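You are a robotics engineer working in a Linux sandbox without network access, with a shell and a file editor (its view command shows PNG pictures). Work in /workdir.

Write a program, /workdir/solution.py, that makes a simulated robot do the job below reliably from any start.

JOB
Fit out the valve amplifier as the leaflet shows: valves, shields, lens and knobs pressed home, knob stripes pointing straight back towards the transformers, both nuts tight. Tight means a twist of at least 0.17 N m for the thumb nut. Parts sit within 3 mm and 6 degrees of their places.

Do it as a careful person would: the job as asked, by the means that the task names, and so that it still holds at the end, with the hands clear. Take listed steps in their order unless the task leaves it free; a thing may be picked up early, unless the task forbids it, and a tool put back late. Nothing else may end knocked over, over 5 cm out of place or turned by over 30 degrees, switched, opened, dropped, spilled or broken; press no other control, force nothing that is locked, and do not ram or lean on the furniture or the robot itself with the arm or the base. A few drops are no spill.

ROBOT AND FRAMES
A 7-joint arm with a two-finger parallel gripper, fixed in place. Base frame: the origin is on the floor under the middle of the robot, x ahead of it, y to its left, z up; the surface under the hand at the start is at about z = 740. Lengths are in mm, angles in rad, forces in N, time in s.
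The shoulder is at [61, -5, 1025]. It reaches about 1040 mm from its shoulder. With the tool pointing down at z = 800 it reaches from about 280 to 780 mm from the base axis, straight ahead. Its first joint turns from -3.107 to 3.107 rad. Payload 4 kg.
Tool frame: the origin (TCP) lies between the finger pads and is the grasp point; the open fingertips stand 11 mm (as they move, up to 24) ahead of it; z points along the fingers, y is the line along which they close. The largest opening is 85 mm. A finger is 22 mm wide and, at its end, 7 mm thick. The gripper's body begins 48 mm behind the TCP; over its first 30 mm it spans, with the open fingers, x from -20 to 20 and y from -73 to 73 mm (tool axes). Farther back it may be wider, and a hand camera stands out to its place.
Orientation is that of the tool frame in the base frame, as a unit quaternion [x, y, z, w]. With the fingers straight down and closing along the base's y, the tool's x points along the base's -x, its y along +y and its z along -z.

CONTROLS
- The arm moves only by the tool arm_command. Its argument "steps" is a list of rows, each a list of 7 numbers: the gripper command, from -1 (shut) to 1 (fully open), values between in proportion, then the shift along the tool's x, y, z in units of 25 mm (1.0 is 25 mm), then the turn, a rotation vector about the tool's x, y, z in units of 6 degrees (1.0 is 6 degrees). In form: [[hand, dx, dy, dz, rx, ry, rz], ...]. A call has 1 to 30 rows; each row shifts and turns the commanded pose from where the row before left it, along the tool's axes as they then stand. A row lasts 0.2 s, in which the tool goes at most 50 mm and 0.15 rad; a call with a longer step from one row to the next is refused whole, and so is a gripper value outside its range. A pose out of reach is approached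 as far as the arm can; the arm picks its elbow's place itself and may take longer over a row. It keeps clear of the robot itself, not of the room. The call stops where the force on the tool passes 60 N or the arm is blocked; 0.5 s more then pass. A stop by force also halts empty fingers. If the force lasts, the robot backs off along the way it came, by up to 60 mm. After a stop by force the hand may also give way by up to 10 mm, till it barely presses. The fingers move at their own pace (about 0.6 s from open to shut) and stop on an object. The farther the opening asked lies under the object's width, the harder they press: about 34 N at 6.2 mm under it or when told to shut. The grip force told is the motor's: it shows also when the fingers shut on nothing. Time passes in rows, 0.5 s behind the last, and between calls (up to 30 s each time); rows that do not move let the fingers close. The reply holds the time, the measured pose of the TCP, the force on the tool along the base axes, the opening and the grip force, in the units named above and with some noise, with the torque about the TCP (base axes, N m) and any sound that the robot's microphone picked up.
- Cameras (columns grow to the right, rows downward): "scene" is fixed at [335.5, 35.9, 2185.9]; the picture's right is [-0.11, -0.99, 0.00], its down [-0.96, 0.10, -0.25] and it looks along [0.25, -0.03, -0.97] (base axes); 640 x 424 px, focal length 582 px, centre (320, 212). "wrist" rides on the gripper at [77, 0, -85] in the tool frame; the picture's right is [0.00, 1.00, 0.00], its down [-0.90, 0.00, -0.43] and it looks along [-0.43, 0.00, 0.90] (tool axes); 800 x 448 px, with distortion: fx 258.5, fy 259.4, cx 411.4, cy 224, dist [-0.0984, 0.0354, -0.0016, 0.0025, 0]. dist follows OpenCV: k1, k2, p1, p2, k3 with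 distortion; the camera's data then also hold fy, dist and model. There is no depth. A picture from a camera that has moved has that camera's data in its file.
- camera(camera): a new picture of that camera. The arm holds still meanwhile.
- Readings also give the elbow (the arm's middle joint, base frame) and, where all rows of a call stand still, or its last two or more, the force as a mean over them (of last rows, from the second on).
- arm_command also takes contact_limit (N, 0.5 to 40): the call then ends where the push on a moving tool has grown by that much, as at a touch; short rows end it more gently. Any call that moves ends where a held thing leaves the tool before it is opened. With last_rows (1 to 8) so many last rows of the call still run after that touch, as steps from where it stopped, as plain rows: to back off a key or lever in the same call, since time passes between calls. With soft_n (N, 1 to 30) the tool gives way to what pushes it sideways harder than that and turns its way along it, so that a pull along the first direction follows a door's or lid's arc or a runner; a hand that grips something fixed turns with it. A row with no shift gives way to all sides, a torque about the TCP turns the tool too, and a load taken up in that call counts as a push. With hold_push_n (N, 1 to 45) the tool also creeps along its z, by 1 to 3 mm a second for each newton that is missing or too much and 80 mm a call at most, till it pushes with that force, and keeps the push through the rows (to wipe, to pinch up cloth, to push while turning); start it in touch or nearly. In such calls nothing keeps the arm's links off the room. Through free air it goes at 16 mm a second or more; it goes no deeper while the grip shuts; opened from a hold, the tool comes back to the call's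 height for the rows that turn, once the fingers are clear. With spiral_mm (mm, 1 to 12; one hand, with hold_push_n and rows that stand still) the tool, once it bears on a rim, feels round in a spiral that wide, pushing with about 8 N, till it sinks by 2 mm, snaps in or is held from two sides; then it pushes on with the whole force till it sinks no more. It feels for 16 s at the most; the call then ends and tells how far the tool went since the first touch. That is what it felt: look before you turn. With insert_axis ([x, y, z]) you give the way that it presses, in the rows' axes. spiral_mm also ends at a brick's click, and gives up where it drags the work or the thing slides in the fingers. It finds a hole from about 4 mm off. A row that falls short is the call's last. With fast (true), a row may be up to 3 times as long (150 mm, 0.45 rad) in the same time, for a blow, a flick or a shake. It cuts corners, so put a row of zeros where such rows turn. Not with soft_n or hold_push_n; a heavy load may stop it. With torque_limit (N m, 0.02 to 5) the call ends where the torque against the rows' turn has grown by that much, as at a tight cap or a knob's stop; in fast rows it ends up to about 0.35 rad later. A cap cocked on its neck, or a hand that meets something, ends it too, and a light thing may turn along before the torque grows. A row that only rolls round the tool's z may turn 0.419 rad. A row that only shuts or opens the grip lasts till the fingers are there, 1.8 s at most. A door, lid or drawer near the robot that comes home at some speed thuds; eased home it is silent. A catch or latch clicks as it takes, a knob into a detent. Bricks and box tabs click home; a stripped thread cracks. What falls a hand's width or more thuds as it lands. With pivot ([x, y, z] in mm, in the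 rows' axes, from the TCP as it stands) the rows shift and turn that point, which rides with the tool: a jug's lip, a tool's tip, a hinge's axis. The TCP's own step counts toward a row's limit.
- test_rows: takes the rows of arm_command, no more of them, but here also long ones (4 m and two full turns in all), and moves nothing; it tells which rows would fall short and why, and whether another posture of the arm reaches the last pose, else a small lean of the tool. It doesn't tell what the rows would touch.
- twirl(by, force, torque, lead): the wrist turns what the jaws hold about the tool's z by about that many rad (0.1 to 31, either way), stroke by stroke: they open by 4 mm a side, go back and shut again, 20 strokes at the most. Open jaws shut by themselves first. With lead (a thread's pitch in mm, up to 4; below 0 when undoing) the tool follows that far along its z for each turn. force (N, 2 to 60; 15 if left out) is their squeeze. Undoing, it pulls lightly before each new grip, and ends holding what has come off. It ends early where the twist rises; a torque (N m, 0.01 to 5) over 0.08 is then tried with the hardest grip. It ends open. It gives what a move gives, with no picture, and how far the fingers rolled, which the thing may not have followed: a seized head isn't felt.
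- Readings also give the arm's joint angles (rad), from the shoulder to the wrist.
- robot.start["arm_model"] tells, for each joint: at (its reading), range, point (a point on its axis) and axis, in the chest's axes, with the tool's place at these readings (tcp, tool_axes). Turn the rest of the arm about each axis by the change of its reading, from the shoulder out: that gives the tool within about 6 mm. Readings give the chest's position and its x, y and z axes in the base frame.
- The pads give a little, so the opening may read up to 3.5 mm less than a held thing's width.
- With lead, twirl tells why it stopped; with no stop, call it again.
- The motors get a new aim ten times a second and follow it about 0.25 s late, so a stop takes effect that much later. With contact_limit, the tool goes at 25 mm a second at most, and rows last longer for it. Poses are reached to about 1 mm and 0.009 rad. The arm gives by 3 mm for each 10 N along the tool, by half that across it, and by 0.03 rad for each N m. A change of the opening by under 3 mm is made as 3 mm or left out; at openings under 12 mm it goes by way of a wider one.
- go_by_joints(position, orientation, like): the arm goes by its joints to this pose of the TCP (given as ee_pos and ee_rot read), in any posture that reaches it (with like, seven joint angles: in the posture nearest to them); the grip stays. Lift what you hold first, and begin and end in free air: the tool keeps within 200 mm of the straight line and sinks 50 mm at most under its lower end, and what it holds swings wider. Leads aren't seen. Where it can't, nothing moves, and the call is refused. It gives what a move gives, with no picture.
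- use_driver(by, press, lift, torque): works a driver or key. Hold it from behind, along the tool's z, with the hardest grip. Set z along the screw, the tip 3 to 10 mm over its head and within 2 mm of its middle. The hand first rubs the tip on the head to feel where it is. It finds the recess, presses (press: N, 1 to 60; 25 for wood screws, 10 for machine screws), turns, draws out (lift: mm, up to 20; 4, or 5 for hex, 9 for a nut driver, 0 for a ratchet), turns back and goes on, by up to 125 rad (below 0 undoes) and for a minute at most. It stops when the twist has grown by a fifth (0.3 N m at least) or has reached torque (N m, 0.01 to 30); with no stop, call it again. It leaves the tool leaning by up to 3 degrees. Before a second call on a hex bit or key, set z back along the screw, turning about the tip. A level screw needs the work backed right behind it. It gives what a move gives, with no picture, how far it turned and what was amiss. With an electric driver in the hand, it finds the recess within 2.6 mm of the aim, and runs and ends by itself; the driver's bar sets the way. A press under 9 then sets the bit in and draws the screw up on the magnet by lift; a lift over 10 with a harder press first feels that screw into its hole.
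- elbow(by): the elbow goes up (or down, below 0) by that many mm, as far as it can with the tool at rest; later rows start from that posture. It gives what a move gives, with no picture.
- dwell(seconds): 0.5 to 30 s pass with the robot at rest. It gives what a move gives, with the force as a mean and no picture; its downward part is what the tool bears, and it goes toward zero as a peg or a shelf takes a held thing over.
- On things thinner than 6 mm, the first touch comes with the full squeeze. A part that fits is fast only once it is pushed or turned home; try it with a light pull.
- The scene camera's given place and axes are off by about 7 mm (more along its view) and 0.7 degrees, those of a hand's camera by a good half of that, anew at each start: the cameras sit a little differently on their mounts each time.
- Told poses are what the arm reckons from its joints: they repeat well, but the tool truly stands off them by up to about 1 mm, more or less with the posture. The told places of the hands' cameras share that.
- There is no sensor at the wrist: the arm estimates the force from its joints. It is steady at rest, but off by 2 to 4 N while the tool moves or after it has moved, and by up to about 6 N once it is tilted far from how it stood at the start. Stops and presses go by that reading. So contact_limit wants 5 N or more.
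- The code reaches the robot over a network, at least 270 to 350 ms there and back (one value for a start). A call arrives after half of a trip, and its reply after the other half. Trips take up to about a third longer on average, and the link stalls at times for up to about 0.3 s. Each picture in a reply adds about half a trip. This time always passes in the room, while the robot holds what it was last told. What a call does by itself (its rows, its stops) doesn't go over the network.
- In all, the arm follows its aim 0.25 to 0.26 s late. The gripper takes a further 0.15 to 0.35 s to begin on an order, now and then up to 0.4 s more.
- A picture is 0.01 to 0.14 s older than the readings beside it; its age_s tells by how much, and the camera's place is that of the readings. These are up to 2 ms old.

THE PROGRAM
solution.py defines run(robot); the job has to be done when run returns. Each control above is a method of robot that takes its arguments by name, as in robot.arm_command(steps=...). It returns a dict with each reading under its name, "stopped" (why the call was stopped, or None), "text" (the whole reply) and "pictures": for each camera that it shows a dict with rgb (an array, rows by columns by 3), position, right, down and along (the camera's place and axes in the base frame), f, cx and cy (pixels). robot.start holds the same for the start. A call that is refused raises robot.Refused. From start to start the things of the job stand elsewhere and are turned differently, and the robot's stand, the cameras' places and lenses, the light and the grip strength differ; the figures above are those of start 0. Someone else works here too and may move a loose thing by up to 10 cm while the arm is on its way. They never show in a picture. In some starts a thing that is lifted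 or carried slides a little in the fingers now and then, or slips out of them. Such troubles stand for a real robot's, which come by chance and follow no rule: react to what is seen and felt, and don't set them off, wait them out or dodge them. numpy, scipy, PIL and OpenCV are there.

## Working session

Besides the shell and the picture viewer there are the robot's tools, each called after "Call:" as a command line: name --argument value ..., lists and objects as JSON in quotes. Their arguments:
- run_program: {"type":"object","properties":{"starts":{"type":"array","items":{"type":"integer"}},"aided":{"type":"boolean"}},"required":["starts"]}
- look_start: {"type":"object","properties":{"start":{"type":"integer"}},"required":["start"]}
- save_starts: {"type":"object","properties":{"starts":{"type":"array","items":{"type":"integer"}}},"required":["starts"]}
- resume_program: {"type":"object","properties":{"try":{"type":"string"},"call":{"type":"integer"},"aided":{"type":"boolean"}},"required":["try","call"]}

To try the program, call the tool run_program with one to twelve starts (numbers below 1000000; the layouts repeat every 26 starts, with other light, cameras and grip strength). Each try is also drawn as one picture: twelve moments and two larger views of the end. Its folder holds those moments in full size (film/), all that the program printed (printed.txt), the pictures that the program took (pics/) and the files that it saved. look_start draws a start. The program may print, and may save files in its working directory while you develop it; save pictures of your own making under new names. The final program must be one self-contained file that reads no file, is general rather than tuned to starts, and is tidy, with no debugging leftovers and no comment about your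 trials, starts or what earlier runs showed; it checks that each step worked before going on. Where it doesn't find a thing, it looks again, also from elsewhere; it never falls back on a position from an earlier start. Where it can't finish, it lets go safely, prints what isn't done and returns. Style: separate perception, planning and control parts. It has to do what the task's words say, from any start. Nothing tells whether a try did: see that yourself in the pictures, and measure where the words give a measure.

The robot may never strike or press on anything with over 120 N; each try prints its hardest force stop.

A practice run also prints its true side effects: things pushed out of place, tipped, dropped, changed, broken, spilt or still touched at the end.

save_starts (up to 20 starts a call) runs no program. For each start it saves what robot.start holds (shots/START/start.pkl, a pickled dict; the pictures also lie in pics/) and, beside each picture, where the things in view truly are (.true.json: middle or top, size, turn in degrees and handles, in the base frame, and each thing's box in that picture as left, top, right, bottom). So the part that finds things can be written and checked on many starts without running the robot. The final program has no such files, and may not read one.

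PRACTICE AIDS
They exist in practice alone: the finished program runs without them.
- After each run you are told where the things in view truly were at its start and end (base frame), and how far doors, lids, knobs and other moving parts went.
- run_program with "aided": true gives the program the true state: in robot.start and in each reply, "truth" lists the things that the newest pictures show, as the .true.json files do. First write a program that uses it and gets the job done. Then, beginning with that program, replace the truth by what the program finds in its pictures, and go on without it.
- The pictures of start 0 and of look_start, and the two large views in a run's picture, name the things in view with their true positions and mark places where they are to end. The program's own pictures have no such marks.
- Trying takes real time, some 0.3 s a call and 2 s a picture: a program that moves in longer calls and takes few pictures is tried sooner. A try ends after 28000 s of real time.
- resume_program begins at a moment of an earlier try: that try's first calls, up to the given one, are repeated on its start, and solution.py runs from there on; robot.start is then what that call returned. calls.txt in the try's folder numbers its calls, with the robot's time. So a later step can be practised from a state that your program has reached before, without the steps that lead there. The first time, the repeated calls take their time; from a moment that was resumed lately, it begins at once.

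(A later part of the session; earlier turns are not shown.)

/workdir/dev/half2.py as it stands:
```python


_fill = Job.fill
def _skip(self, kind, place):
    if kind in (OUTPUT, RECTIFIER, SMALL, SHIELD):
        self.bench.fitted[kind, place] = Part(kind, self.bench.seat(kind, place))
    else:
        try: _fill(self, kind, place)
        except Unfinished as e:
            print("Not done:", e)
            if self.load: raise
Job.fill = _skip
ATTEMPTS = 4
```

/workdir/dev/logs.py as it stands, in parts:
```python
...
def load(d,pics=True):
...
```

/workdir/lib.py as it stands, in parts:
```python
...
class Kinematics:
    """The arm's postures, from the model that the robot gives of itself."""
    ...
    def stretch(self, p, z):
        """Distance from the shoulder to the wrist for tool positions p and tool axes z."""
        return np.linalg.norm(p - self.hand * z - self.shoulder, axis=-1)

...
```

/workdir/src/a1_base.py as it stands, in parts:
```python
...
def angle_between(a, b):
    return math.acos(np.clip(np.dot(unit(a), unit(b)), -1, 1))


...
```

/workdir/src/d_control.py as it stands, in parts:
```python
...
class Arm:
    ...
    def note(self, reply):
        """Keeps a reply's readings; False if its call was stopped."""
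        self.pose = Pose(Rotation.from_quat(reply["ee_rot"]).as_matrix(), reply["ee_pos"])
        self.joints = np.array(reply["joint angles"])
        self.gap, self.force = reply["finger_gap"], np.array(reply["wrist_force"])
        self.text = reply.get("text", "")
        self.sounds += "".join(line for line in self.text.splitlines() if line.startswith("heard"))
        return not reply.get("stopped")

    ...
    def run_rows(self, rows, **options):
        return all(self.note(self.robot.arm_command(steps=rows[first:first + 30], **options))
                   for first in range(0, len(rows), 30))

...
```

Call:
run_program --starts '[0,8,10,23,1,2,5,7,13,17]' --aided true

```text
start 0: the program did not end by itself; ended at 79 s after 35 calls; force stops 0; side effects: none; picture: runs/028_start0/film.png
truly, at the start (base frame, mm): valve amplifier middle [737.0, -1.0, 821.0], turned -96.0 degrees; valve guard middle [751.0, -320.0, 757.0], turned -96.0 degrees; small valve middle [708.0, 435.0, 750.0], turned -129.0 degrees; small valve middle [538.0, 308.0, 750.0], turned 1.0 degrees; small valve middle [836.0, 214.0, 750.0], turned -26.0 degrees; output valve middle [857.0, 304.0, 755.0], turned 104.0 degrees; output valve middle [515.0, 201.0, 755.0], turned 75.0 degrees; rectifier valve middle [552.0, 123.0, 758.0], turned -41.0 degrees; valve shield middle [767.0, 369.0, 754.0], turned 29.0 degrees; valve shield middle [965.0, 306.0, 754.0], turned 34.0 degrees; valve shield middle [535.0, 13.0, 754.0], turned -174.0 degrees; amplifier knob middle [688.0, -269.0, 748.0], turned -102.0 degrees; amplifier knob middle [594.0, -250.0, 748.0], turned -140.0 degrees; amplifier knob middle [544.0, -243.0, 748.0], turned -112.0 degrees; amplifier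 knob middle [680.0, -461.0, 748.0], turned 164.0 degrees; lamp lens middle [593.0, -364.0, 748.0], turned -134.0 degrees
truly, at the end (base frame, mm): valve amplifier middle [737.0, -1.0, 821.0], turned -96.0 degrees; valve guard middle [751.0, -320.0, 757.0], turned -96.0 degrees; small valve middle [708.0, 435.0, 750.0], turned -129.0 degrees; small valve middle [538.0, 308.0, 750.0], turned 1.0 degrees; small valve middle [836.0, 214.0, 750.0], turned -26.0 degrees; output valve middle [857.0, 304.0, 755.0], turned 104.0 degrees; output valve middle [515.0, 201.0, 755.0], turned 75.0 degrees; rectifier valve middle [552.0, 123.0, 758.0], turned -41.0 degrees; valve shield middle [767.0, 369.0, 754.0], turned 29.0 degrees; valve shield middle [965.0, 306.0, 754.0], turned 34.0 degrees; valve shield middle [535.0, 13.0, 754.0], turned -174.0 degrees; amplifier knob middle [688.0, -269.0, 748.0], turned -102.0 degrees; amplifier knob middle [594.0, -250.0, 748.0], turned -140.0 degrees; amplifier knob middle [544.0, -243.0, 748.0], turned -112.0 degrees; amplifier knob middle [680.0, -461.0, 748.0], turned 164.0 degrees; lamp lens middle [593.0, -364.0, 748.0], turned -134.0 degrees

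start 8: the program ran to its end; ended at 1246 s after 521 calls; force stops 0; side effects: none; picture: runs/028_start8/film.png
truly, at the start (base frame, mm): valve amplifier middle [725.0, -110.0, 821.0], turned -90.0 degrees; valve guard middle [836.0, -444.0, 757.0], turned -67.0 degrees; small valve middle [562.0, 62.0, 750.0], turned -138.0 degrees; small valve middle [846.0, 282.0, 750.0], turned 155.0 degrees; small valve middle [756.0, 267.0, 750.0], turned -174.0 degrees; output valve middle [548.0, -5.0, 755.0], turned -11.0 degrees; output valve middle [848.0, 149.0, 755.0], turned -37.0 degrees; rectifier valve middle [808.0, 311.0, 758.0], turned -153.0 degrees; valve shield middle [537.0, 335.0, 754.0], turned 39.0 degrees; valve shield middle [401.0, 169.0, 754.0], turned 66.0 degrees; valve shield middle [633.0, 318.0, 754.0], turned -153.0 degrees; amplifier knob middle [443.0, -219.0, 748.0], turned 127.0 degrees; amplifier knob middle [493.0, -300.0, 748.0], turned -138.0 degrees; amplifier knob middle [700.0, -455.0, 748.0], turned -46.0 degrees; amplifier knob middle [569.0, -394.0, 748.0], turned 21.0 degrees; lamp lens middle [410.0, -365.0, 748.0], turned -121.0 degrees
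truly, at the end (base frame, mm): valve amplifier middle [725.0, -110.0, 821.0], turned -90.0 degrees; valve guard middle [737.0, -109.0, 889.0], turned -90.0 degrees; small valve middle [562.0, 62.0, 750.0], turned -138.0 degrees; small valve middle [846.0, 282.0, 750.0], turned 155.0 degrees; small valve middle [756.0, 267.0, 750.0], turned -174.0 degrees; output valve middle [548.0, -5.0, 755.0], turned -11.0 degrees; output valve middle [848.0, 149.0, 755.0], turned -37.0 degrees; rectifier valve middle [808.0, 311.0, 758.0], turned -153.0 degrees; valve shield middle [537.0, 335.0, 754.0], turned 39.0 degrees; valve shield middle [401.0, 169.0, 754.0], turned 66.0 degrees; valve shield middle [633.0, 318.0, 754.0], turned -153.0 degrees; amplifier knob middle [640.0, -188.0, 803.0], turned -90.0 degrees; amplifier knob middle [640.0, -126.0, 803.0], turned -90.0 degrees; amplifier knob middle [640.0, -2.0, 803.0], turned -90.0 degrees; amplifier knob middle [640.0, -64.0, 803.0], turned -92.0 degrees; lamp lens middle [640.0, -234.0, 802.0], turned -75.0 degrees

start 10: the program ran to its end; ended at 1473 s after 697 calls; force stops 0; side effects: none; picture: runs/028_start10/film.png
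truly, at the start (base frame, mm): valve amplifier middle [656.0, -175.0, 821.0], turned 179.0 degrees; valve guard middle [828.0, -480.0, 757.0], turned -68.0 degrees; small valve middle [574.0, 82.0, 750.0], turned -16.0 degrees; small valve middle [730.0, 281.0, 750.0], turned 134.0 degrees; small valve middle [723.0, 4.0, 750.0], turned 90.0 degrees; output valve middle [542.0, -9.0, 755.0], turned 44.0 degrees; output valve middle [764.0, 118.0, 755.0], turned 22.0 degrees; rectifier valve middle [666.0, 294.0, 758.0], turned -173.0 degrees; valve shield middle [501.0, 99.0, 754.0], turned 98.0 degrees; valve shield middle [834.0, 21.0, 754.0], turned -34.0 degrees; valve shield middle [848.0, 101.0, 754.0], turned -67.0 degrees; amplifier knob middle [515.0, -326.0, 748.0], turned -80.0 degrees; amplifier knob middle [585.0, -381.0, 748.0], turned -159.0 degrees; amplifier knob middle [624.0, -462.0, 748.0], turned -89.0 degrees; amplifier knob middle [674.0, -515.0, 748.0], turned 58.0 degrees; lamp lens middle [477.0, -602.0, 748.0], turned -72.0 degrees
truly, at the end (base frame, mm): valve amplifier middle [656.0, -175.0, 821.0], turned 179.0 degrees; valve guard middle [655.0, -186.0, 889.0], turned -1.0 degrees; small valve middle [574.0, 82.0, 750.0], turned -16.0 degrees; small valve middle [730.0, 281.0, 750.0], turned 134.0 degrees; small valve middle [723.0, 4.0, 750.0], turned 90.0 degrees; output valve middle [542.0, -9.0, 755.0], turned 44.0 degrees; output valve middle [764.0, 118.0, 755.0], turned 22.0 degrees; rectifier valve middle [666.0, 294.0, 758.0], turned -173.0 degrees; valve shield middle [501.0, 99.0, 754.0], turned 98.0 degrees; valve shield middle [834.0, 21.0, 754.0], turned -34.0 degrees; valve shield middle [848.0, 101.0, 754.0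], turned -67.0 degrees; amplifier knob middle [765.0, -91.0, 803.0], turned 180.0 degrees; amplifier knob middle [703.0, -90.0, 803.0], turned 179.0 degrees; amplifier knob middle [641.0, -89.0, 803.0], turned -180.0 degrees; amplifier knob middle [579.0, -89.0, 803.0], turned -174.0 degrees; lamp lens middle [533.0, -88.0, 802.0], turned -27.0 degrees
Not done: a thumb nut could not be fitted

start 23: the program ran to its end; ended at 2567 s after 1405 calls; force stops 0; side effects: none; picture: runs/028_start23/film.png
truly, at the start (base frame, mm): valve amplifier middle [704.0, 5.0, 821.0], turned 6.0 degrees; valve guard middle [777.0, -268.0, 757.0], turned -113.0 degrees; small valve middle [740.0, 247.0, 772.0], turned 132.0 degrees; small valve middle [637.0, 232.0, 750.0], turned 164.0 degrees; output valve middle [766.0, 451.0, 755.0], turned 91.0 degrees; output valve middle [796.0, 225.0, 755.0], turned -164.0 degrees; rectifier valve middle [592.0, 450.0, 758.0], turned 140.0 degrees; valve shield middle [533.0, 316.0, 754.0], turned 177.0 degrees; valve shield middle [882.0, 288.0, 754.0], turned -31.0 degrees; valve shield middle [836.0, 353.0, 754.0], turned 5.0 degrees; amplifier knob middle [670.0, -231.0, 748.0], turned -85.0 degrees; amplifier knob middle [674.0, -182.0, 748.0], turned -132.0 degrees; amplifier knob middle [553.0, -292.0, 748.0], turned -52.0 degrees; amplifier knob middle [669.0, -495.0, 748.0], turned -56.0 degrees; lamp lens middle [639.0, -398.0, 748.0], turned -86.0 degrees; thumb nut middle [585.0, -220.0, 747.0], turned -87.0 degrees
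truly, at the end (base frame, mm): valve amplifier middle [704.0, 5.0, 821.0], turned 6.0 degrees; valve guard middle [703.0, 17.0, 889.0], turned 6.0 degrees; small valve middle [740.0, 247.0, 772.0], turned 132.0 degrees; small valve middle [875.0, 224.0, 750.0], turned 49.0 degrees; small valve middle [637.0, 232.0, 750.0], turned 164.0 degrees; output valve middle [766.0, 451.0, 755.0], turned 91.0 degrees; output valve middle [796.0, 225.0, 755.0], turned -164.0 degrees; rectifier valve middle [592.0, 450.0, 758.0], turned 140.0 degrees; valve shield middle [533.0, 316.0, 754.0], turned 177.0 degrees; valve shield middle [882.0, 288.0, 754.0], turned -31.0 degrees; valve shield middle [836.0, 353.0, 754.0], turned 5.0 degrees; amplifier knob middle [668.0, -84.0, 803.0], turned 8.0 degrees; amplifier knob middle [729.0, -77.0, 803.0], turned 7.0 degrees; amplifier knob middle [791.0, -71.0, 803.0], turned 8.0 degrees; amplifier knob middle [606.0, -91.0, 803.0], turned 5.0 degrees; lamp lens middle [837.0, -66.0, 802.0], turned 98.0 degrees
Not done: a thumb nut could not be fitted

start 1: the program ran to its end; ended at 1350 s after 567 calls; force stops 0; side effects: none; picture: runs/028_start1/film.png
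truly, at the start (base frame, mm): valve amplifier middle [725.0, -60.0, 821.0], turned -90.0 degrees; valve guard middle [815.0, -392.0, 757.0], turned -88.0 degrees; small valve middle [854.0, 192.0, 750.0], turned -43.0 degrees; small valve middle [553.0, 13.0, 750.0], turned 120.0 degrees; small valve middle [579.0, -78.0, 750.0], turned 155.0 degrees; output valve middle [772.0, 175.0, 755.0], turned -17.0 degrees; output valve middle [524.0, 366.0, 755.0], turned -174.0 degrees; rectifier valve middle [522.0, 128.0, 758.0], turned 174.0 degrees; valve shield middle [494.0, 245.0, 754.0], turned 81.0 degrees; valve shield middle [804.0, 348.0, 754.0], turned 145.0 degrees; valve shield middle [619.0, 390.0, 754.0], turned -30.0 degrees; amplifier knob middle [570.0, -279.0, 748.0], turned -70.0 degrees; amplifier knob middle [729.0, -341.0, 748.0], turned 6.0 degrees; amplifier knob middle [674.0, -428.0, 748.0], turned 56.0 degrees; amplifier knob middle [628.0, -352.0, 748.0], turned 15.0 degrees; lamp lens middle [581.0, -391.0, 748.0], turned 55.0 degrees
truly, at the end (base frame, mm): valve amplifier middle [725.0, -60.0, 821.0], turned -90.0 degrees; valve guard middle [737.0, -59.0, 889.0], turned -90.0 degrees; small valve middle [854.0, 192.0, 750.0], turned -43.0 degrees; small valve middle [553.0, 13.0, 750.0], turned 120.0 degrees; small valve middle [579.0, -78.0, 750.0], turned 155.0 degrees; output valve middle [772.0, 175.0, 755.0], turned -17.0 degrees; output valve middle [524.0, 366.0, 755.0], turned -174.0 degrees; rectifier valve middle [522.0, 128.0, 758.0], turned 174.0 degrees; valve shield middle [494.0, 245.0, 754.0], turned 81.0 degrees; valve shield middle [804.0, 348.0, 754.0], turned 145.0 degrees; valve shield middle [619.0, 390.0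, 754.0], turned -30.0 degrees; amplifier knob middle [640.0, -138.0, 803.0], turned -88.0 degrees; amplifier knob middle [640.0, -14.0, 803.0], turned -91.0 degrees; amplifier knob middle [640.0, 48.0, 803.0], turned -91.0 degrees; amplifier knob middle [640.0, -76.0, 803.0], turned -89.0 degrees; lamp lens middle [640.0, -184.0, 802.0], turned 71.0 degrees

start 2: the program ran to its end; ended at 848 s after 299 calls; force stops 0; side effects: none; picture: runs/028_start2/film.png
truly, at the start (base frame, mm): valve amplifier middle [675.0, -60.0, 821.0], turned -90.0 degrees; valve guard middle [681.0, -428.0, 757.0], turned -113.0 degrees; small valve middle [352.0, 49.0, 750.0], turned 140.0 degrees; small valve middle [523.0, 6.0, 750.0], turned -86.0 degrees; small valve middle [673.0, 253.0, 773.0], turned 178.0 degrees; output valve middle [901.0, 331.0, 755.0], turned -17.0 degrees; output valve middle [389.0, 98.0, 755.0], turned -169.0 degrees; rectifier valve middle [720.0, 409.0, 758.0], turned 57.0 degrees; valve shield middle [794.0, 227.0, 754.0], turned 84.0 degrees; valve shield middle [472.0, 126.0, 754.0], turned -37.0 degrees; valve shield middle [374.0, -11.0, 754.0], turned 15.0 degrees; amplifier knob middle [411.0, -156.0, 748.0], turned 145.0 degrees; amplifier knob middle [509.0, -333.0, 748.0], turned -116.0 degrees; amplifier knob middle [548.0, -279.0, 748.0], turned -95.0 degrees; amplifier knob middle [566.0, -367.0, 748.0], turned -18.0 degrees; lamp lens middle [589.0, -408.0, 748.0], turned -102.0 degrees
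truly, at the end (base frame, mm): valve amplifier middle [675.0, -60.0, 821.0], turned -90.0 degrees; valve guard middle [686.0, -59.0, 889.0], turned -90.0 degrees; small valve middle [352.0, 49.0, 750.0], turned 140.0 degrees; small valve middle [523.0, 6.0, 750.0], turned -86.0 degrees; small valve middle [673.0, 253.0, 773.0], turned 178.0 degrees; output valve middle [901.0, 331.0, 755.0], turned -17.0 degrees; output valve middle [389.0, 98.0, 755.0], turned -169.0 degrees; rectifier valve middle [720.0, 409.0, 758.0], turned 57.0 degrees; valve shield middle [794.0, 227.0, 754.0], turned 84.0 degrees; valve shield middle [472.0, 126.0, 754.0], turned -37.0 degrees; valve shield middle [374.0, -11.0, 754.0], turned 15.0 degrees; amplifier knob middle [590.0, -138.0, 803.0], turned -91.0 degrees; amplifier knob middle [590.0, -76.0, 803.0], turned -90.0 degrees; amplifier knob middle [590.0, 48.0, 803.0], turned -90.0 degrees; amplifier knob middle [590.0, -14.0, 803.0], turned -90.0 degrees; lamp lens middle [590.0, -184.0, 802.0], turned -88.0 degrees

start 5: the program ran to its end; ended at 1131 s after 483 calls; force stops 0; side effects: none; picture: runs/028_start5/film.png
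truly, at the start (base frame, mm): valve amplifier middle [625.0, -260.0, 821.0], turned -90.0 degrees; valve guard middle [691.0, -616.0, 757.0], turned -79.0 degrees; small valve middle [864.0, 115.0, 750.0], turned -107.0 degrees; small valve middle [446.0, 135.0, 750.0], turned 172.0 degrees; small valve middle [439.0, -234.0, 750.0], turned -98.0 degrees; output valve middle [839.0, 172.0, 755.0], turned 128.0 degrees; output valve middle [380.0, -141.0, 755.0], turned 15.0 degrees; rectifier valve middle [683.0, 170.0, 758.0], turned -52.0 degrees; valve shield middle [759.0, 27.0, 754.0], turned 67.0 degrees; valve shield middle [452.0, -158.0, 754.0], turned -23.0 degrees; valve shield middle [713.0, -48.0, 754.0], turned -92.0 degrees; amplifier knob middle [587.0, -468.0, 748.0], turned 135.0 degrees; amplifier knob middle [512.0, -490.0, 748.0], turned -145.0 degrees; amplifier knob middle [485.0, -582.0, 748.0], turned 25.0 degrees; amplifier knob middle [455.0, -660.0, 748.0], turned 98.0 degrees; lamp lens middle [563.0, -625.0, 748.0], turned -154.0 degrees
truly, at the end (base frame, mm): valve amplifier middle [625.0, -260.0, 821.0], turned -90.0 degrees; valve guard middle [638.0, -259.0, 889.0], turned -90.0 degrees; small valve middle [864.0, 115.0, 750.0], turned -107.0 degrees; small valve middle [446.0, 135.0, 750.0], turned 172.0 degrees; small valve middle [439.0, -234.0, 750.0], turned -98.0 degrees; output valve middle [839.0, 172.0, 755.0], turned 128.0 degrees; output valve middle [380.0, -141.0, 755.0], turned 15.0 degrees; rectifier valve middle [683.0, 170.0, 758.0], turned -52.0 degrees; valve shield middle [759.0, 27.0, 754.0], turned 67.0 degrees; valve shield middle [452.0, -158.0, 754.0], turned -23.0 degrees; valve shield middle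 [713.0, -48.0, 754.0], turned -92.0 degrees; amplifier knob middle [540.0, -276.0, 803.0], turned -89.0 degrees; amplifier knob middle [540.0, -338.0, 803.0], turned -91.0 degrees; amplifier knob middle [540.0, -214.0, 803.0], turned -88.0 degrees; lamp lens middle [540.0, -384.0, 802.0], turned -166.0 degrees; thumb nut middle [637.0, -148.0, 901.0], turned -172.0 degrees
Not done: a thumb nut could not be fitted

start 7: the program ran to its end; ended at 1609 s after 775 calls; force stops 0; side effects: none; picture: runs/028_start7/film.png
truly, at the start (base frame, mm): valve amplifier middle [625.0, -10.0, 821.0], turned -90.0 degrees; valve guard middle [672.0, -320.0, 757.0], turned -83.0 degrees; small valve middle [719.0, 456.0, 750.0], turned -155.0 degrees; small valve middle [519.0, 423.0, 750.0], turned 94.0 degrees; small valve middle [444.0, 112.0, 750.0], turned -4.0 degrees; output valve middle [615.0, 457.0, 755.0], turned -114.0 degrees; output valve middle [744.0, 385.0, 755.0], turned -9.0 degrees; rectifier valve middle [428.0, 311.0, 758.0], turned 55.0 degrees; valve shield middle [739.0, 288.0, 754.0], turned -165.0 degrees; valve shield middle [679.0, 201.0, 754.0], turned -19.0 degrees; valve shield middle [380.0, 183.0, 754.0], turned -82.0 degrees; amplifier knob middle [340.0, -62.0, 748.0], turned -131.0 degrees; amplifier knob middle [399.0, -202.0, 748.0], turned 176.0 degrees; amplifier knob middle [457.0, -345.0, 748.0], turned -48.0 degrees; amplifier knob middle [549.0, -412.0, 748.0], turned -68.0 degrees; lamp lens middle [501.0, -317.0, 748.0], turned 99.0 degrees
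truly, at the end (base frame, mm): valve amplifier middle [625.0, -10.0, 821.0], turned -90.0 degrees; valve guard middle [638.0, -10.0, 889.0], turned -90.0 degrees; small valve middle [719.0, 456.0, 750.0], turned -155.0 degrees; small valve middle [519.0, 423.0, 750.0], turned 94.0 degrees; small valve middle [444.0, 112.0, 750.0], turned -4.0 degrees; output valve middle [615.0, 457.0, 755.0], turned -114.0 degrees; output valve middle [744.0, 385.0, 755.0], turned -9.0 degrees; rectifier valve middle [428.0, 311.0, 758.0], turned 55.0 degrees; valve shield middle [739.0, 288.0, 754.0], turned -165.0 degrees; valve shield middle [679.0, 201.0, 754.0], turned -19.0 degrees; valve shield middle [380.0, 183.0, 754.0], turned -82.0 degrees; amplifier knob middle [540.0, 36.0, 803.0], turned -103.0 degrees; amplifier knob middle [540.0, 98.0, 803.0], turned -91.0 degrees; amplifier knob middle [540.0, -88.0, 803.0], turned -90.0 degrees; amplifier knob middle [540.0, -26.0, 803.0], turned -90.0 degrees; lamp lens middle [540.0, -134.0, 802.0], turned 112.0 degrees

start 13: the program ran to its end; ended at 124 s after 43 calls; force stops 0; side effects: none; picture: runs/028_start13/film.png
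truly, at the start (base frame, mm): valve amplifier middle [499.0, -55.0, 821.0], turned 177.0 degrees; valve guard middle [693.0, -358.0, 757.0], turned -120.0 degrees; small valve middle [507.0, 102.0, 750.0], turned 3.0 degrees; small valve middle [707.0, 309.0, 750.0], turned -150.0 degrees; small valve middle [558.0, 116.0, 750.0], turned 19.0 degrees; output valve middle [465.0, 439.0, 755.0], turned -101.0 degrees; output valve middle [436.0, 199.0, 755.0], turned 14.0 degrees; rectifier valve middle [487.0, 201.0, 758.0], turned -173.0 degrees; valve shield middle [718.0, 495.0, 754.0], turned 180.0 degrees; valve shield middle [786.0, 382.0, 754.0], turned -25.0 degrees; valve shield middle [447.0, 344.0, 754.0], turned -180.0 degrees; amplifier knob middle [435.0, -233.0, 748.0], turned 87.0 degrees; amplifier knob middle [533.0, -279.0, 748.0], turned -151.0 degrees; amplifier knob middle [565.0, -211.0, 748.0], turned -61.0 degrees; amplifier knob middle [545.0, -412.0, 748.0], turned 4.0 degrees; lamp lens middle [515.0, -467.0, 748.0], turned -84.0 degrees
truly, at the end (base frame, mm): valve amplifier middle [499.0, -55.0, 821.0], turned 177.0 degrees; valve guard middle [693.0, -358.0, 757.0], turned -120.0 degrees; small valve middle [507.0, 102.0, 750.0], turned 3.0 degrees; small valve middle [707.0, 309.0, 750.0], turned -150.0 degrees; small valve middle [558.0, 116.0, 750.0], turned 19.0 degrees; output valve middle [465.0, 439.0, 755.0], turned -101.0 degrees; output valve middle [436.0, 199.0, 755.0], turned 14.0 degrees; rectifier valve middle [487.0, 201.0, 758.0], turned -173.0 degrees; valve shield middle [718.0, 495.0, 754.0], turned 180.0 degrees; valve shield middle [786.0, 382.0, 754.0], turned -25.0 degrees; valve shield middle [447.0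, 344.0, 754.0], turned -180.0 degrees; amplifier knob middle [435.0, -233.0, 748.0], turned 87.0 degrees; amplifier knob middle [533.0, -279.0, 748.0], turned -151.0 degrees; amplifier knob middle [565.0, -211.0, 748.0], turned -61.0 degrees; amplifier knob middle [545.0, -412.0, 748.0], turned 4.0 degrees; lamp lens middle [515.0, -467.0, 748.0], turned -84.0 degrees
Not done: the amplifier and its leaflet were not found

start 17: the program ran to its end; ended at 1248 s after 549 calls; force stops 0; side effects: none; picture: runs/028_start17/film.png
truly, at the start (base frame, mm): valve amplifier middle [675.0, -110.0, 821.0], turned -90.0 degrees; valve guard middle [718.0, -422.0, 757.0], turned -86.0 degrees; small valve middle [504.0, -46.0, 750.0], turned 45.0 degrees; small valve middle [712.0, 127.0, 750.0], turned 139.0 degrees; small valve middle [519.0, 309.0, 750.0], turned 149.0 degrees; output valve middle [781.0, 124.0, 755.0], turned 67.0 degrees; output valve middle [521.0, 36.0, 755.0], turned 134.0 degrees; rectifier valve middle [514.0, 206.0, 761.0], turned -95.0 degrees; valve shield middle [796.0, 250.0, 754.0], turned -54.0 degrees; valve shield middle [765.0, 179.0, 754.0], turned 113.0 degrees; valve shield middle [874.0, 215.0, 754.0], turned 177.0 degrees; amplifier knob middle [579.0, -319.0, 748.0], turned -70.0 degrees; amplifier knob middle [568.0, -379.0, 748.0], turned 50.0 degrees; amplifier knob middle [644.0, -429.0, 748.0], turned -82.0 degrees; amplifier knob middle [564.0, -503.0, 748.0], turned -8.0 degrees; lamp lens middle [592.0, -448.0, 748.0], turned -135.0 degrees
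truly, at the end (base frame, mm): valve amplifier middle [675.0, -110.0, 821.0], turned -90.0 degrees; valve guard middle [688.0, -109.0, 889.0], turned -90.0 degrees; small valve middle [504.0, -46.0, 750.0], turned 45.0 degrees; small valve middle [712.0, 127.0, 750.0], turned 139.0 degrees; small valve middle [519.0, 309.0, 750.0], turned 149.0 degrees; output valve middle [781.0, 124.0, 755.0], turned 67.0 degrees; output valve middle [521.0, 36.0, 755.0], turned 134.0 degrees; rectifier valve middle [514.0, 206.0, 761.0], turned -95.0 degrees; valve shield middle [796.0, 250.0, 754.0], turned -54.0 degrees; valve shield middle [765.0, 179.0, 754.0], turned 113.0 degrees; valve shield middle [874.0, 215.0, 754.0], turned 177.0 degrees; amplifier knob middle [590.0, -188.0, 803.0], turned -89.0 degrees; amplifier knob middle [590.0, -126.0, 803.0], turned -88.0 degrees; amplifier knob middle [590.0, -2.0, 803.0], turned -88.0 degrees; amplifier knob middle [590.0, -64.0, 803.0], turned -91.0 degrees; lamp lens middle [590.0, -234.0, 802.0], turned -120.0 degrees
```

```bash
cd /workdir
tail -12 runs/028_start0/printed.txt; cat runs/028_start0/say.txt; echo; cat runs/028_start13/say.txt; echo; cut -c1-170 runs/028_start2/say.txt
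```

```text
19   refused [ 1.   0.1 -0.1  1.7  0.1  0.8 -0.1] [ 2.   0.1 -0.   1.7  0.1  0.8 -0.2]
41   refused [ 0.8  0.1 -0.3  1.9  0.3  0.5 -0.3] [ 1.5  0.1 -0.6  1.9  0.5  0.5 -0.6]

36 valve guard (0, 12) fit [ 680. -426.] 2.6
41   seen 0.87 moved 1.8 0
46   gap 0.4 off [-0.4  0.2 -0.2]
57   touch [-0.1 -0.3 -0.1]
59    push 10 0.0
60   press [-0.1 -0.2 -0.1] False
64 thumb nut (112, 12) fit [ 522. -172.] 3.2
69   seen 0.91 moved 0.2 0
74   gap 0.1 off [ 0.2 -0.5  0. ]
85   touch [ 0.6 -0.2  5. ]
88    push 12 0.1
89   press [ 0.5 -0.1  4.9] False
90   twirl [1.  0.  2.8] False ['chest axes: [[1.0, 0.0, 0.0], [0.0, 1.0, 0.0], [0.0, 0.0, 1.0]]', 'fingers rolled: 16.057', 'strokes: 6']
91   twirl [ 1.1 -0.1  1.1] False ['chest axes: [[1.0, 0.0, 0.0], [0.0, 1.0, 0.0], [0.0, 0.0, 1.0]]', 'fingers rolled: 15.882', 'strokes: 6']
92   twirl [ 0.9 -0.3 -0.5] True ['fingers rolled: 5.62', 'strokes: 4', 'stopped: the twist at the wrist rose to the torque asked for']
96 thumb nut (-112, 12) fit [ 446. -335.] 3.2
101   seen 0.90 moved 0.3 0
106   gap -0.2 off [-0.6  1.3 -0.5]
117   touch [ 0.8 -0.2  5.1]
119    push 9 0.1
120   press [ 0.8 -0.2  5. ] False
121   twirl [1.  0.  2.8] False ['chest axes: [[1.0, 0.0, 0.0], [0.0, 1.0, 0.0], [0.0, 0.0, 1.0]]', 'fingers rolled: 16.232', 'strokes: 6']
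122   twirl [ 0.7 -0.3  1.4] False ['chest axes: [[1.0, 0.0, 0.0], [0.0, 1.0, 0.0], [0.0, 0.0, 1.0]]', 'fingers rolled: 12.741', 'strokes: 5']
123   twirl [ 1.2 -0.4 -0.4] True ['fingers rolled: 9.25', 'strokes: 5', 'stopped: the twist at the wrist rose to the torque asked for']
127 knob (78, -85) fit [ 410. -156.] 3.0
132   seen 0.78 moved 0.2 0
136   gap 0.0 off [-0.2  0.2  0.1]
147   touch [-0.  -0.2  9.9]
150    push 15 0.0
151   press [ 0.1 -0.2  9.9] False
154   touch [1.8 0.8 8.6]
161    push 20 9.9
162   press [ 1.8  0.3 -1.3] True
166 knob (16, -85) fit [ 508. -331.] 2.7
171   seen 0.58 moved 0.6 0
176   gap 0.4 off [ 0.5 -0.4 -0.2]
187   touch [0.6 0.5 9.6]
195    push 17 10.8
196   press [ 0.9  0.  -1.2] True
200 knob (-108, -85) fit [ 547. -278.] 2.5
205   seen 0.56 moved 1.3 0
210   gap 0.0 off [ 0.4 -0.5  0.1]
221   touch [ 0.5 -0.1 10.2]
224    push 15 0.0
225   press [-0.5  0.5  9.9] False
228   touch [ 1.4 -1.3  0.5]
232    push 18 1.3
233   press [ 1.8 -1.4 -0.8] True
237 knob (-46, -85) fit [ 565. -366.] 3.4
242   seen 0.85 moved 0.8 0
247   gap 0.4 off [-0.8  0.  -0.1]
257   touch [0.9 0.2 9.4]
264    push 21 10.4
265   press [-0.1  0.1 -1. ] True
269 lamp lens (124, -85) fit [ 588. -407.] 3.8
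274   seen 0.76 moved 0.5 0
279   gap 0.3 off [ 0.  -0.5 -0.3]
290   touch [0.4 0.3 0.8]
294    push 17 1.3
295   press [ 0.2  0.4 -0.5] Truecat: runs/028_start0/say.txt: No such file or directory
```

```bash
cd /workdir && ls -la runs/028_start0 | head -20; tail -3 runs/028_start0/calls.txt; free -m; for s in 8 10 23 1 5 7 17; do echo "== $s"; cut -c1-120 runs/028_start$s/say.txt | sed "s/\['.*//" | awk '/touch /{n++; z=$NF; t=t" "z; next} {if(n){print "   touches",n,substr(t,1,90); n=0;t=""} print}' | grep -v -e " push " | awk '/knob/{exit} {print}' | tr -s ' ' | tr '\n' ';' | cut -c1-1700; echo; done
```

```text
total 1772
drwxr-xr-x  4 agent agent    4096 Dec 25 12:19 .
drwxr-xr-x 68 agent agent    4096 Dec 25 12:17 ..
-rw-r--r--  1 agent agent     692 Jan  1  1970 calls.txt
drwxr-xr-x  2 agent agent    4096 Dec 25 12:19 film
-rw-r--r--  1 agent agent 1582333 Jan  1  1970 film.png
-rw-r--r--  1 agent agent  108484 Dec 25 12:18 log.pkl
drwxr-xr-x  2 agent agent    4096 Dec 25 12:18 pics
-rw-r--r--  1 agent agent       0 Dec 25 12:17 printed.txt
-rw-r--r--  1 agent agent   94889 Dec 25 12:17 solution.py
33 76.5 s camera
34 78.9 s go_by_joints
35 79.2 s camera
               total        used        free      shared  buff/cache   available
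Mem:            3984         328        3695          13         168        3655
Swap:              0           0           0
== 8
35 valve guard (0, 12) fit [ 835. -443.] 3.3;40 seen 0.86 moved 1.5 0;44 gap 0.4 off [-0.4 0.2 -0.9]; touches 1 -0.8];58 press [ 0.1 0.3 -0.8] False;62 thumb nut (112, 12) fit [ 569. -169.] 4.9;67 seen 0.47 moved 0.3 0;72 gap 0.1 off [-0.4 -0.8 0.3]; touches 1 6.7];86 press [-0.3 0.3 6.6] False;87 twirl [-0.5 -0.3 5. ] False ;88 twirl [-1. 0.7 2.7] False ;89 twirl [-0.2 0.4 1.9] True ;93 thumb nut (-112, 12) fit [ 683. -351.] 3.5;98 seen 0.89 moved 0.2 0;102 gap 0.1 off [-0.3 0.2 0.7]; touches 1 7.1];116 press [-0.3 0.2 7.1] False;117 twirl [-0.2 0.3 4.2] False ;118 twirl [-0.2 0.5 2.2] False ;119 twirl [-0.2 0.1 0.6] True ;

== 10
36 valve guard (0, 12) fit [ 824. -479.] 4.3;41 seen 0.87 moved 3.0 0;46 gap 0.4 off [ 0.6 -0.3 -1.2]; touches 1 0.4];59 press [0.2 0.1 0.5] False;63 thumb nut (-112, 12) fit [ 569. -447.] 5.2;68 seen 0.89 moved 0.8 0;73 gap 0.1 off [ 0.6 -0.2 -0.5]; touches 1 10.1];90 press [ 1.1 -0.4 5.3] False;91 twirl [-0.5 -0.6 6.6] False ;92 twirl [-1.2 0.2 13.9] False ;93 twirl [-1.2 0.2 13.9] False ;94 twirl [-1.2 0.2 13.9] False ;95 twirl [-1.2 0.2 13.9] False ;96 twirl [-1.2 0.2 13.9] False ;100 lost 0.0 [ 432. -424. 1000.];108 thumb nut (-112, 12) fit [ 702. -397.] 5.1;112 seen 0.84 moved 1.7 0;117 gap 0.1 off [ 0.3 -0.5 0.4]; touches 1 16.8];132 press [ 0.6 -0.6 16.7] False; touches 13 16.6] 16.6] 16.6] 16.8] 16.6] 16.7] 16.4] 16.6] 16.6] 16.6] 16.5] 16.7] 15.6];173 press [ 1. 2.6 15.5] False; touches 13 15.6] 15.4] 15.3] 15.3] 15.4] 15.6] 15.2] 15.4] 15.3] 15.2] 15.5] 15.6] 15.4];219 laid [-0.4 -0.6 -2. ];230 thumb nut (-112, 12) fit [ 435. -424.] 5.7;234 seen 0.91 moved 0.6 0;239 gap 0.1 off [-0.5 -0. 0.2]; touches 1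 16.6];254 press [ 0.7 -0.1 16.8] False; touches 25 16.6] 16.7] 16.7] 16.6] 16.7] 16.6] 16.6] 16.5] 16.6] 16.5] 16.4] 16.3] 16.6] 16.5] 16.5];332 press [ 5.3 -0.4 16.2] False; touches 1 16.2];342 laid [ 1. 0.2 -1. ];353 thumb nut (-112, 12) fit [ 436. -423.] 6.9;357 seen 0.88 moved 0.7 0;362 gap -0.3 off [-0.3 -0.6 -0.4]; touches 1 18.5];379 press [-0.1 0.4 18.6] False; touches 26 18.7] 18.9] 18.8] 18.4] 18.6] 18.5] 18.5] 18.5] 18.5] 18.6] 18.5] 18.6] 18.5] 18.6] 18.4];462 laid [-0.4 -0.2 0.9];473 thumb nut (112, 12) fit [ 435. -425.] 3.1;477 seen 0.91 moved 0.6 0;482 gap 0.1 off [-0. 0.3 -0.4]; touches 1 6.4];496 press [ 0.3 -0.2 6.4] False;497 twirl [ 0.8 -0.8 

== 23
35 valve guard (0, 12) fit [ 778. -267.] 3.3;40 seen 0.88 moved 2.0 0;45 gap 0.4 off [-0.1 0.5 -0.2]; touches 1 -0.5];60 press [ 0.1 0. -1.1] False;64 thumb nut (112, 12) fit [ 492. -183.] 6.1;69 seen 0.89 moved 0.5 0;74 gap 0.2 off [-0.6 0.5 0.3]; touches 1 6.9];88 press [-0.2 -0.3 6.9] False;89 twirl [-1.3 0. 9.9] False ;90 twirl [-5.7 1.9 16.5] False ;91 twirl [-5.7 1.9 16.5] False ;92 twirl [-5.7 1.9 16.5] False ;93 twirl [-5.7 1.9 16.5] False ;94 twirl [-5.7 1.9 16.5] False ;98 lost 0.0 [ 493. -402. 1000.];106 thumb nut (112, 12) fit [ 586. -220.] 6.1;110 seen 0.88 moved 0.5 0;115 gap 0.2 off [ 0.5 -0.5 -0.7]; touches 1 17.6];130 press [ 0.1 0.3 17.4] False; touches 17 17.5] 17.5] 17.5] 17.5] 17.5] 17.4] 17.3] 17.5] 17.4] 17.2] 17.4] 17.3] 17.5] 17.2] 17.2];185 press [-0.8 3.4 16.9] False; touches 9 17.2] ] ] 17.1] 17.2] 17.1] ] 17.1] 16.9];218 laid [-0.5 -0. -1.5];229 thumb nut (112, 12) fit [ 494. -404.] 6.2;233 seen 0.87 moved 0.4 0;238 gap 0.2 off [ 0.3 0.3 -0.6]; touches 1 16.9];253 press [ 0.2 0.3 17. ] False; touches 17 16.9] ] 16.9] 16.8] 16.7] 16.7] 16.6] 16.6] 16.8] 16.8] 16.4] 16.7] 16.6]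 16.5] 16.7] 16.;303 press [-2.7 1.6 16.3] False; touches 9 16.7] 16.5] 16.5] 16.6] 16.4] 16.5] 16.3] 16.5] 16.3];337 laid [ 0.3 -0.3 -1.7];348 thumb nut (112, 12) fit [ 495. -404.] 7.4;352 seen 0.84 moved 0.3 0;357 gap 0.2 off [-0.1 -0.2 0.4]; touches 1 17.5];373 press [ 0.6 -0.4 17.5] False; touches 22 17.5] 17.5] 17.4] 17.6] 17.2] 17.4] 17.5] 17.2] 17.3] 17.3] 17.4] 17.6] 17.3] ] 17.2] 17.;443 press [-4.2 -1.7 16.8] False; touches 4 ] ] 17.1] 17.3];461 laid [ 0.5 0.1 -1.2];472 thumb nut (-112, 12) fit [ 495. -404.] 3.2;476 seen 0.88 moved 0.1 0;481 gap 0.2 off [-0.2 0.2

== 1
35 valve guard (0, 12) fit [ 814. -391.] 4.1;40 seen 0.86 moved 0.6 0;44 gap 0.5 off [-0.3 -1.2 -0.7]; touches 1 0.4];58 press [-0.1 0.1 0.6] False;62 thumb nut (112, 12) fit [ 573. -209.] 4.4;67 seen 0.88 moved 0.3 0;71 gap -0.4 off [ 0.1 0.3 -0.4]; touches 1 5.8];85 press [ 0.3 -0.5 5.8] False;86 twirl [-0.2 0.5 5.3] False ;87 twirl [-0.6 -0.2 4.5] False ;88 twirl [-0.3 -0.4 3.5] True ;92 thumb nut (-112, 12) fit [ 757. -266.] 6.2;98 seen 0.89 moved 0.2 0;101 gap -0.4 off [ 0.1 1. -0.5]; touches 1 ];115 press [-0.6 0.4 5.9] False;116 twirl [-0.7 0.6 5.4] False ;117 twirl [-1. 0.1 3.2] False ;118 twirl [-0.7 0.3 3. ] True ;

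== 5
35 valve guard (0, 12) fit [ 690. -614.] 2.9;41 seen 0.73 moved 2.3 0;46 gap 0.0 off [ 0.6 0.6 -0.3]; touches 1 -1.1];60 press [ 0.5 -0.1 -1.2] False;64 thumb nut (112, 12) fit [ 369. -589.] 4.0;69 seen 0.90 moved 0.8 0;74 gap 0.2 off [ 0.4 -0.2 -0.6]; touches 1 5.3];89 press [ 0.1 -0. 5.3] False;90 twirl [-0.1 -0.7 1.8] False ;91 twirl [ 0.3 -0.2 -1.5] False ;92 twirl [-0.2 0.2 -1.3] True ;96 thumb nut (-112, 12) fit [ 609. -523.] 4.8;101 seen 0.87 moved 0.5 0;106 gap 0.2 off [ 0.1 -0.2 -0.8]; touches 1 5.7];120 press [ 0. -0.1 5.7] False;121 twirl [-1. 0.5 8.2] False ;122 twirl [-2.1 -0.2 13.9] False ;123 twirl [-2.1 -0.2 13.9] False ;124 twirl [-2.1 -0.2 13.9] False ;125 twirl [-2.1 -0.2 13.9] False ;126 twirl [-2.1 -0.2 13.9] False ;130 lost 0.0 [ 333. -488. 1000.];138 thumb nut search;162 thumb nut search;187 thumb nut search;

== 7
35 valve guard (0, 12) fit [ 672. -320.] 2.0;40 seen 0.79 moved 1.9 0;45 gap -0.4 off [ 0. -0.7 -0.4]; touches 1 15.7];59 press [-1.4 0.2 15.3] False; touches 1 -0.6];65 press [ 0.7 -2. -0.6] False;69 thumb nut (112, 12) fit [ 492. -214.] 3.0;74 seen 0.90 moved 0.3 0;79 gap 0.0 off [0.2 0. 0.4]; touches 1 6.5];93 press [-0. 0.4 6.5] False;94 twirl [0.2 0. 5.3] False ;95 twirl [0.1 0.4 3.1] False ;96 twirl [0.1 0.4 3. ] True ;100 thumb nut (-112, 12) fit [ 743. -278.] 4.5;105 seen 0.83 moved 0.3 0;110 gap -0.4 off [-0.1 0.2 -0.8]; touches 1 8.4];124 press [0.1 0.2 8.3] False; touches 26 12.5] 12.4] 12.4] 8.2] 12.4] 12.3] 12.2] 12.2] 12.2] 12.2] 12.2] 12.3] 12.3] 12.3] 12.2] ;205 laid [-0. 0.4 0.4];216 thumb nut (-112, 12) fit [ 474. -240.] 3.2;220 seen 0.90 moved 0.3 0;225 gap 0.0 off [ 0.2 0.3 -0.2]; touches 1 6.1];239 press [-0.3 0.3 6. ] False;240 twirl [-0.8 -0.2 4.7] False ;241 twirl [0.3 0.1 2.9] False ;242 twirl [-0. -0.3 1.1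] True ;

== 17
35 valve guard (0, 12) fit [ 718. -422.] 2.4;40 seen 0.74 moved 2.2 0;45 gap 0.0 off [-0.7 -0.5 -1.1]; touches 1 -0.9];58 press [ 0. -0.7 -0.8] False;62 thumb nut (112, 12) fit [ 416. -291.] 3.3;67 seen 0.88 moved 0.5 0;72 gap 0.1 off [-0.2 0.4 0.6]; touches 1 6.5];86 press [-0.4 0.3 6.5] False;87 twirl [-0.1 0.4 3.7] False ;88 twirl [-0.7 0.4 1.8] False ;89 twirl [-0.6 1. 0.7] True ;93 thumb nut (-112, 12) fit [ 518. -328.] 3.1;98 seen 0.89 moved 0.0 0;103 gap 0.1 off [-0.3 0.1 -0.6]; touches 1 5.7];117 press [-0.3 -0.1 5.7] False;118 twirl [-0.1 0.7 4.4] False ;119 twirl [-0.7 0.4 3.1] False ;120 twirl [-0.5 0.6 2.3] True ;
```

```bash
cd /workdir && cat > tmp/n2.py <<'EOF'
import sys; sys.path.insert(0,'.')
from dev.data import *
for s in sys.argv[1:]:
    L=load(f'runs/028_start{s}',False); print('==',s); k=0; kin=Kinematics(L[0][3])
    for i,(n,name,a,r) in enumerate(L):
        if name=='twirl' and isinstance(r,dict):
            R=Rotation.from_quat(r['ee_rot']).as_matrix(); tx=r['text'].split('fingers rolled')[-1].replace('\n',' ')
            k+=1
            if k<9: print(n,r['ee_pos'],'tilt %.1f'%math.degrees(angle_between(R[:,2],-Z)),'str %.0f'%kin.stretch(np.array(r['ee_pos']),R[:,2]),'F',r['wrist_force'],r['finger_gap'],round(r['time_s']-L[i-1][3]['time_s']),tx[:150])
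        if name=='camera' and n>60:
            t=[(t['centre'],t['tilt']) for t in r['truth'] if 'nut' in t['name'] and t['centre'][2]>880]
            if t and L[i-2][1]=='arm_command' and L[i-1][1]=='arm_command' and k and k<12: print('   ',n,t)
EOF
python tmp/n2.py 5 10 23 1
```

```text
== 5
90 [636.5, -371.4, 920.6] tilt 4.5 str 695 F [-0.3, 0.0, -0.7] 37.5 63 : 15.01 strokes: 6
91 [636.9, -370.9, 917.3] tilt 5.2 str 691 F [0.1, 0.8, -0.4] 37.5 73 : 15.708 strokes: 6
92 [636.4, -370.5, 917.5] tilt 5.1 str 690 F [-1.8, -0.4, -1.8] 36.9 53 : 6.964 strokes: 5 stopped: the twist at the wrist rose to the torque asked for
121 [633.3, -146.4, 927.7] tilt 10.1 str 576 F [2.0, 0.6, 0.5] 37.5 64 : 15.882 strokes: 6
122 [632.2, -147.1, 933.4] tilt 10.4 str 576 F [-0.5, 0.7, 1.5] 0.0 56 : 7.4 strokes: 4 stopped: the grip shut on nothing
123 [632.2, -147.1, 933.4] tilt 10.4 str 576 F [-0.4, 0.7, 1.5] 0.0 2 : 0.0 strokes: 0 stopped: the jaws are shut, and hold nothing
124 [632.2, -147.1, 933.4] tilt 10.4 str 576 F [-0.5, 0.7, 1.5] 0.0 2 : 0.0 strokes: 0 stopped: the jaws are shut, and hold nothing
125 [632.2, -147.1, 933.4] tilt 10.4 str 576 F [-0.5, 0.7, 1.4] 0.0 2 : 0.0 strokes: 0 stopped: the jaws are shut, and hold nothing
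== 10
91 [762.9, -189.5, 925.7] tilt 12.9 str 692 F [0.0, 1.1, -0.2] 37.5 64 : 15.708 strokes: 6
92 [762.2, -188.7, 933.0] tilt 13.0 str 692 F [-0.3, 0.8, -1.2] 0.0 66 : 7.418 strokes: 6 stopped: the grip shut on nothing
93 [762.2, -188.7, 933.0] tilt 13.0 str 692 F [-0.2, 0.8, -1.2] 0.0 2 : 0.0 strokes: 0 stopped: the jaws are shut, and hold nothing
94 [762.2, -188.7, 933.0] tilt 13.0 str 692 F [-0.2, 0.7, -1.2] 0.0 2 : 0.0 strokes: 0 stopped: the jaws are shut, and hold nothing
95 [762.2, -188.7, 933.0] tilt 13.0 str 692 F [-0.2, 0.7, -1.2] 0.0 2 : 0.0 strokes: 0 stopped: the jaws are shut, and hold nothing
96 [762.2, -188.7, 933.0] tilt 13.0 str 692 F [-0.2, 0.7, -1.1] 0.0 2 : 0.0 strokes: 0 stopped: the jaws are shut, and hold nothing
    118 [([768.0, -188.0, 901.0], 0)]
    121 [([675.0, -380.0, 979.0], 0), ([768.0, -188.0, 901.0], 0)]
    215 [([762.0, -186.0, 981.0], 0)]
    240 [([768.0, -188.0, 901.0], 0)]
    363 [([768.0, -188.0, 901.0], 0)]
    483 [([768.0, -188.0, 901.0], 0)]
    486 [([435.0, -424.0, 981.0], 0)]
497 [543.7, -186.0, 923.5] tilt 0.6 str 560 F [1.6, 1.6, -0.3] 38.0 63 : 15.01 strokes: 6
498 [543.3, -185.8, 923.4] tilt 0.3 str 557 F [0.7, 0.7, -1.9] 38.0 72 : 15.708 strokes: 6
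    549 [([544.0, -185.0, 899.0], 0), ([768.0, -188.0, 901.0], 0)]
    552 [([544.0, -185.0, 899.0], 0), ([768.0, -188.0, 901.0], 0)]
    582 [([544.0, -185.0, 899.0], 0), ([768.0, -188.0, 901.0], 0)]
    619 [([544.0, -185.0, 899.0], 0), ([768.0, -188.0, 901.0], 0)]
    622 [([544.0, -185.0, 899.0], 0), ([768.0, -188.0, 901.0], 0)]
    640 [([544.0, -185.0, 899.0], 0), ([768.0, -188.0, 901.0], 0)]
    680 [([544.0, -185.0, 899.0], 0), ([768.0, -188.0, 901.0], 0)]
    683 [([544.0, -185.0, 899.0], 0)]
== 23
89 [810.1, 30.0, 929.5] tilt 12.3 str 716 F [-0.9, -1.4, -0.3] 37.7 72 : 15.359 strokes: 8
90 [805.7, 31.9, 936.1] tilt 12.5 str 712 F [-0.6, -0.7, 0.8] 0.0 30 : 1.658 strokes: 2 stopped: the grip shut on nothing
91 [805.7, 31.9, 936.1] tilt 12.5 str 712 F [-0.5, -0.6, 0.7] 0.0 2 : 0.0 strokes: 0 stopped: the jaws are shut, and hold nothing
92 [805.7, 31.9, 936.1] tilt 12.5 str 712 F [-0.6, -0.6, 0.8] 0.0 2 : 0.0 strokes: 0 stopped: the jaws are shut, and hold nothing
93 [805.7, 31.9, 936.1] tilt 12.5 str 712 F [-0.5, -0.6, 0.8] 0.0 2 : 0.0 strokes: 0 stopped: the jaws are shut, and hold nothing
94 [805.7, 31.9, 936.1] tilt 12.5 str 712 F [-0.6, -0.7, 0.8] 0.0 2 : 0.0 strokes: 0 stopped: the jaws are shut, and hold nothing
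    119 [([585.0, -221.0, 978.0], 0)]
    361 [([495.0, -403.0, 979.0], 0)]
    485 [([495.0, -405.0, 982.0], 0)]
495 [592.0, 5.9, 920.5] tilt 1.1 str 567 F [-0.3, 0.6, -1.0] 38.0 62 : 14.661 strokes: 6
496 [592.2, 5.8, 918.2] tilt 0.8 str 568 F [-0.8, 0.2, -0.6] 37.7 72 : 15.708 strokes: 6
    512 [([591.0, 5.0, 899.0], 0)]
    515 [([591.0, 5.0, 899.0], 0)]
    633 [([591.0, 5.0, 899.0], 0)]
    668 [([591.0, 5.0, 899.0], 0)]
    671 [([591.0, 5.0, 899.0], 0)]
    710 [([591.0, 5.0, 899.0], 0)]
    713 [([591.0, 5.0, 899.0], 0)]
    751 [([591.0, 5.0, 899.0], 0)]
    867 [([591.0, 5.0, 899.0], 0)]
    870 [([591.0, 5.0, 899.0], 0)]
    966 [([591.0, 5.0, 899.0], 0)]
    991 [([591.0, 5.0, 899.0], 0)]
    994 [([591.0, 5.0, 899.0], 0)]
    1024 [([591.0, 5.0, 899.0], 0)]
    1146 [([591.0, 5.0, 899.0], 0)]
    1149 [([591.0, 5.0, 899.0], 0)]
    1263 [([591.0, 5.0, 899.0], 0)]
    1266 [([591.0, 5.0, 899.0], 0)]
    1384 [([591.0, 5.0, 899.0], 0)]
    1387 [([591.0, 5.0, 899.0], 0)]
== 1
86 [736.1, -170.6, 923.9] tilt 5.1 str 703 F [-0.1, -2.0, -0.7] 37.3 59 : 12.741 strokes: 5
87 [735.7, -171.3, 923.1] tilt 4.9 str 702 F [-0.8, -1.5, 0.4] 37.3 60 : 12.566 strokes: 5
88 [736.0, -171.5, 922.1] tilt 4.1 str 707 F [0.6, -1.8, 0.5] 36.5 68 : 11.99 strokes: 6 stopped: the twist at the wrist rose to the torque asked for
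    98 [([737.0, -172.0, 899.0], 0)]
    102 [([737.0, -172.0, 899.0], 0)]
    105 [([737.0, -172.0, 899.0], 0), ([691.0, -244.0, 979.0], 1)]
116 [735.3, 54.7, 924.4] tilt 7.3 str 684 F [-0.2, -2.1, -0.6] 37.5 62 : 14.486 strokes: 6
117 [735.0, 54.2, 922.2] tilt 7.8 str 683 F [0.4, -1.9, -0.4] 37.5 73 : 15.708 strokes: 6
118 [735.3, 54.4, 922.0] tilt 7.5 str 684 F [-0.6, -1.0, -1.4] 37.3 51 : 7.4 strokes: 5 stopped: the twist at the wrist rose to the torque asked for
    133 [([737.0, -172.0, 899.0], 0), ([737.0, 52.0, 899.0], 0)]
    136 [([737.0, -172.0, 899.0], 0), ([737.0, 52.0, 899.0], 0)]
    167 [([737.0, -172.0, 899.0], 0), ([737.0, 52.0, 899.0], 0)]
    170 [([737.0, -172.0, 899.0], 0)]
    314 [([737.0, -172.0, 899.0], 0), ([737.0, 52.0, 899.0], 0)]
    317 [([737.0, -172.0, 899.0], 0)]
    347 [([737.0, -172.0, 899.0], 0), ([737.0, 52.0, 899.0], 0)]
    350 [([737.0, -172.0, 899.0], 0), ([737.0, 52.0, 899.0], 0)]
    462 [([737.0, -172.0, 899.0], 0), ([737.0, 52.0, 899.0], 0)]
    465 [([737.0, -172.0, 899.0], 0), ([737.0, 52.0, 899.0], 0)]
    496 [([737.0, -172.0, 899.0], 0)]
    517 [([737.0, -172.0, 899.0], 0)]
    537 [([737.0, -172.0, 899.0], 0), ([737.0, 52.0, 899.0], 0)]
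    548 [([737.0, -172.0, 899.0], 0)]
    567 [([737.0, -172.0, 899.0], 0)]
```

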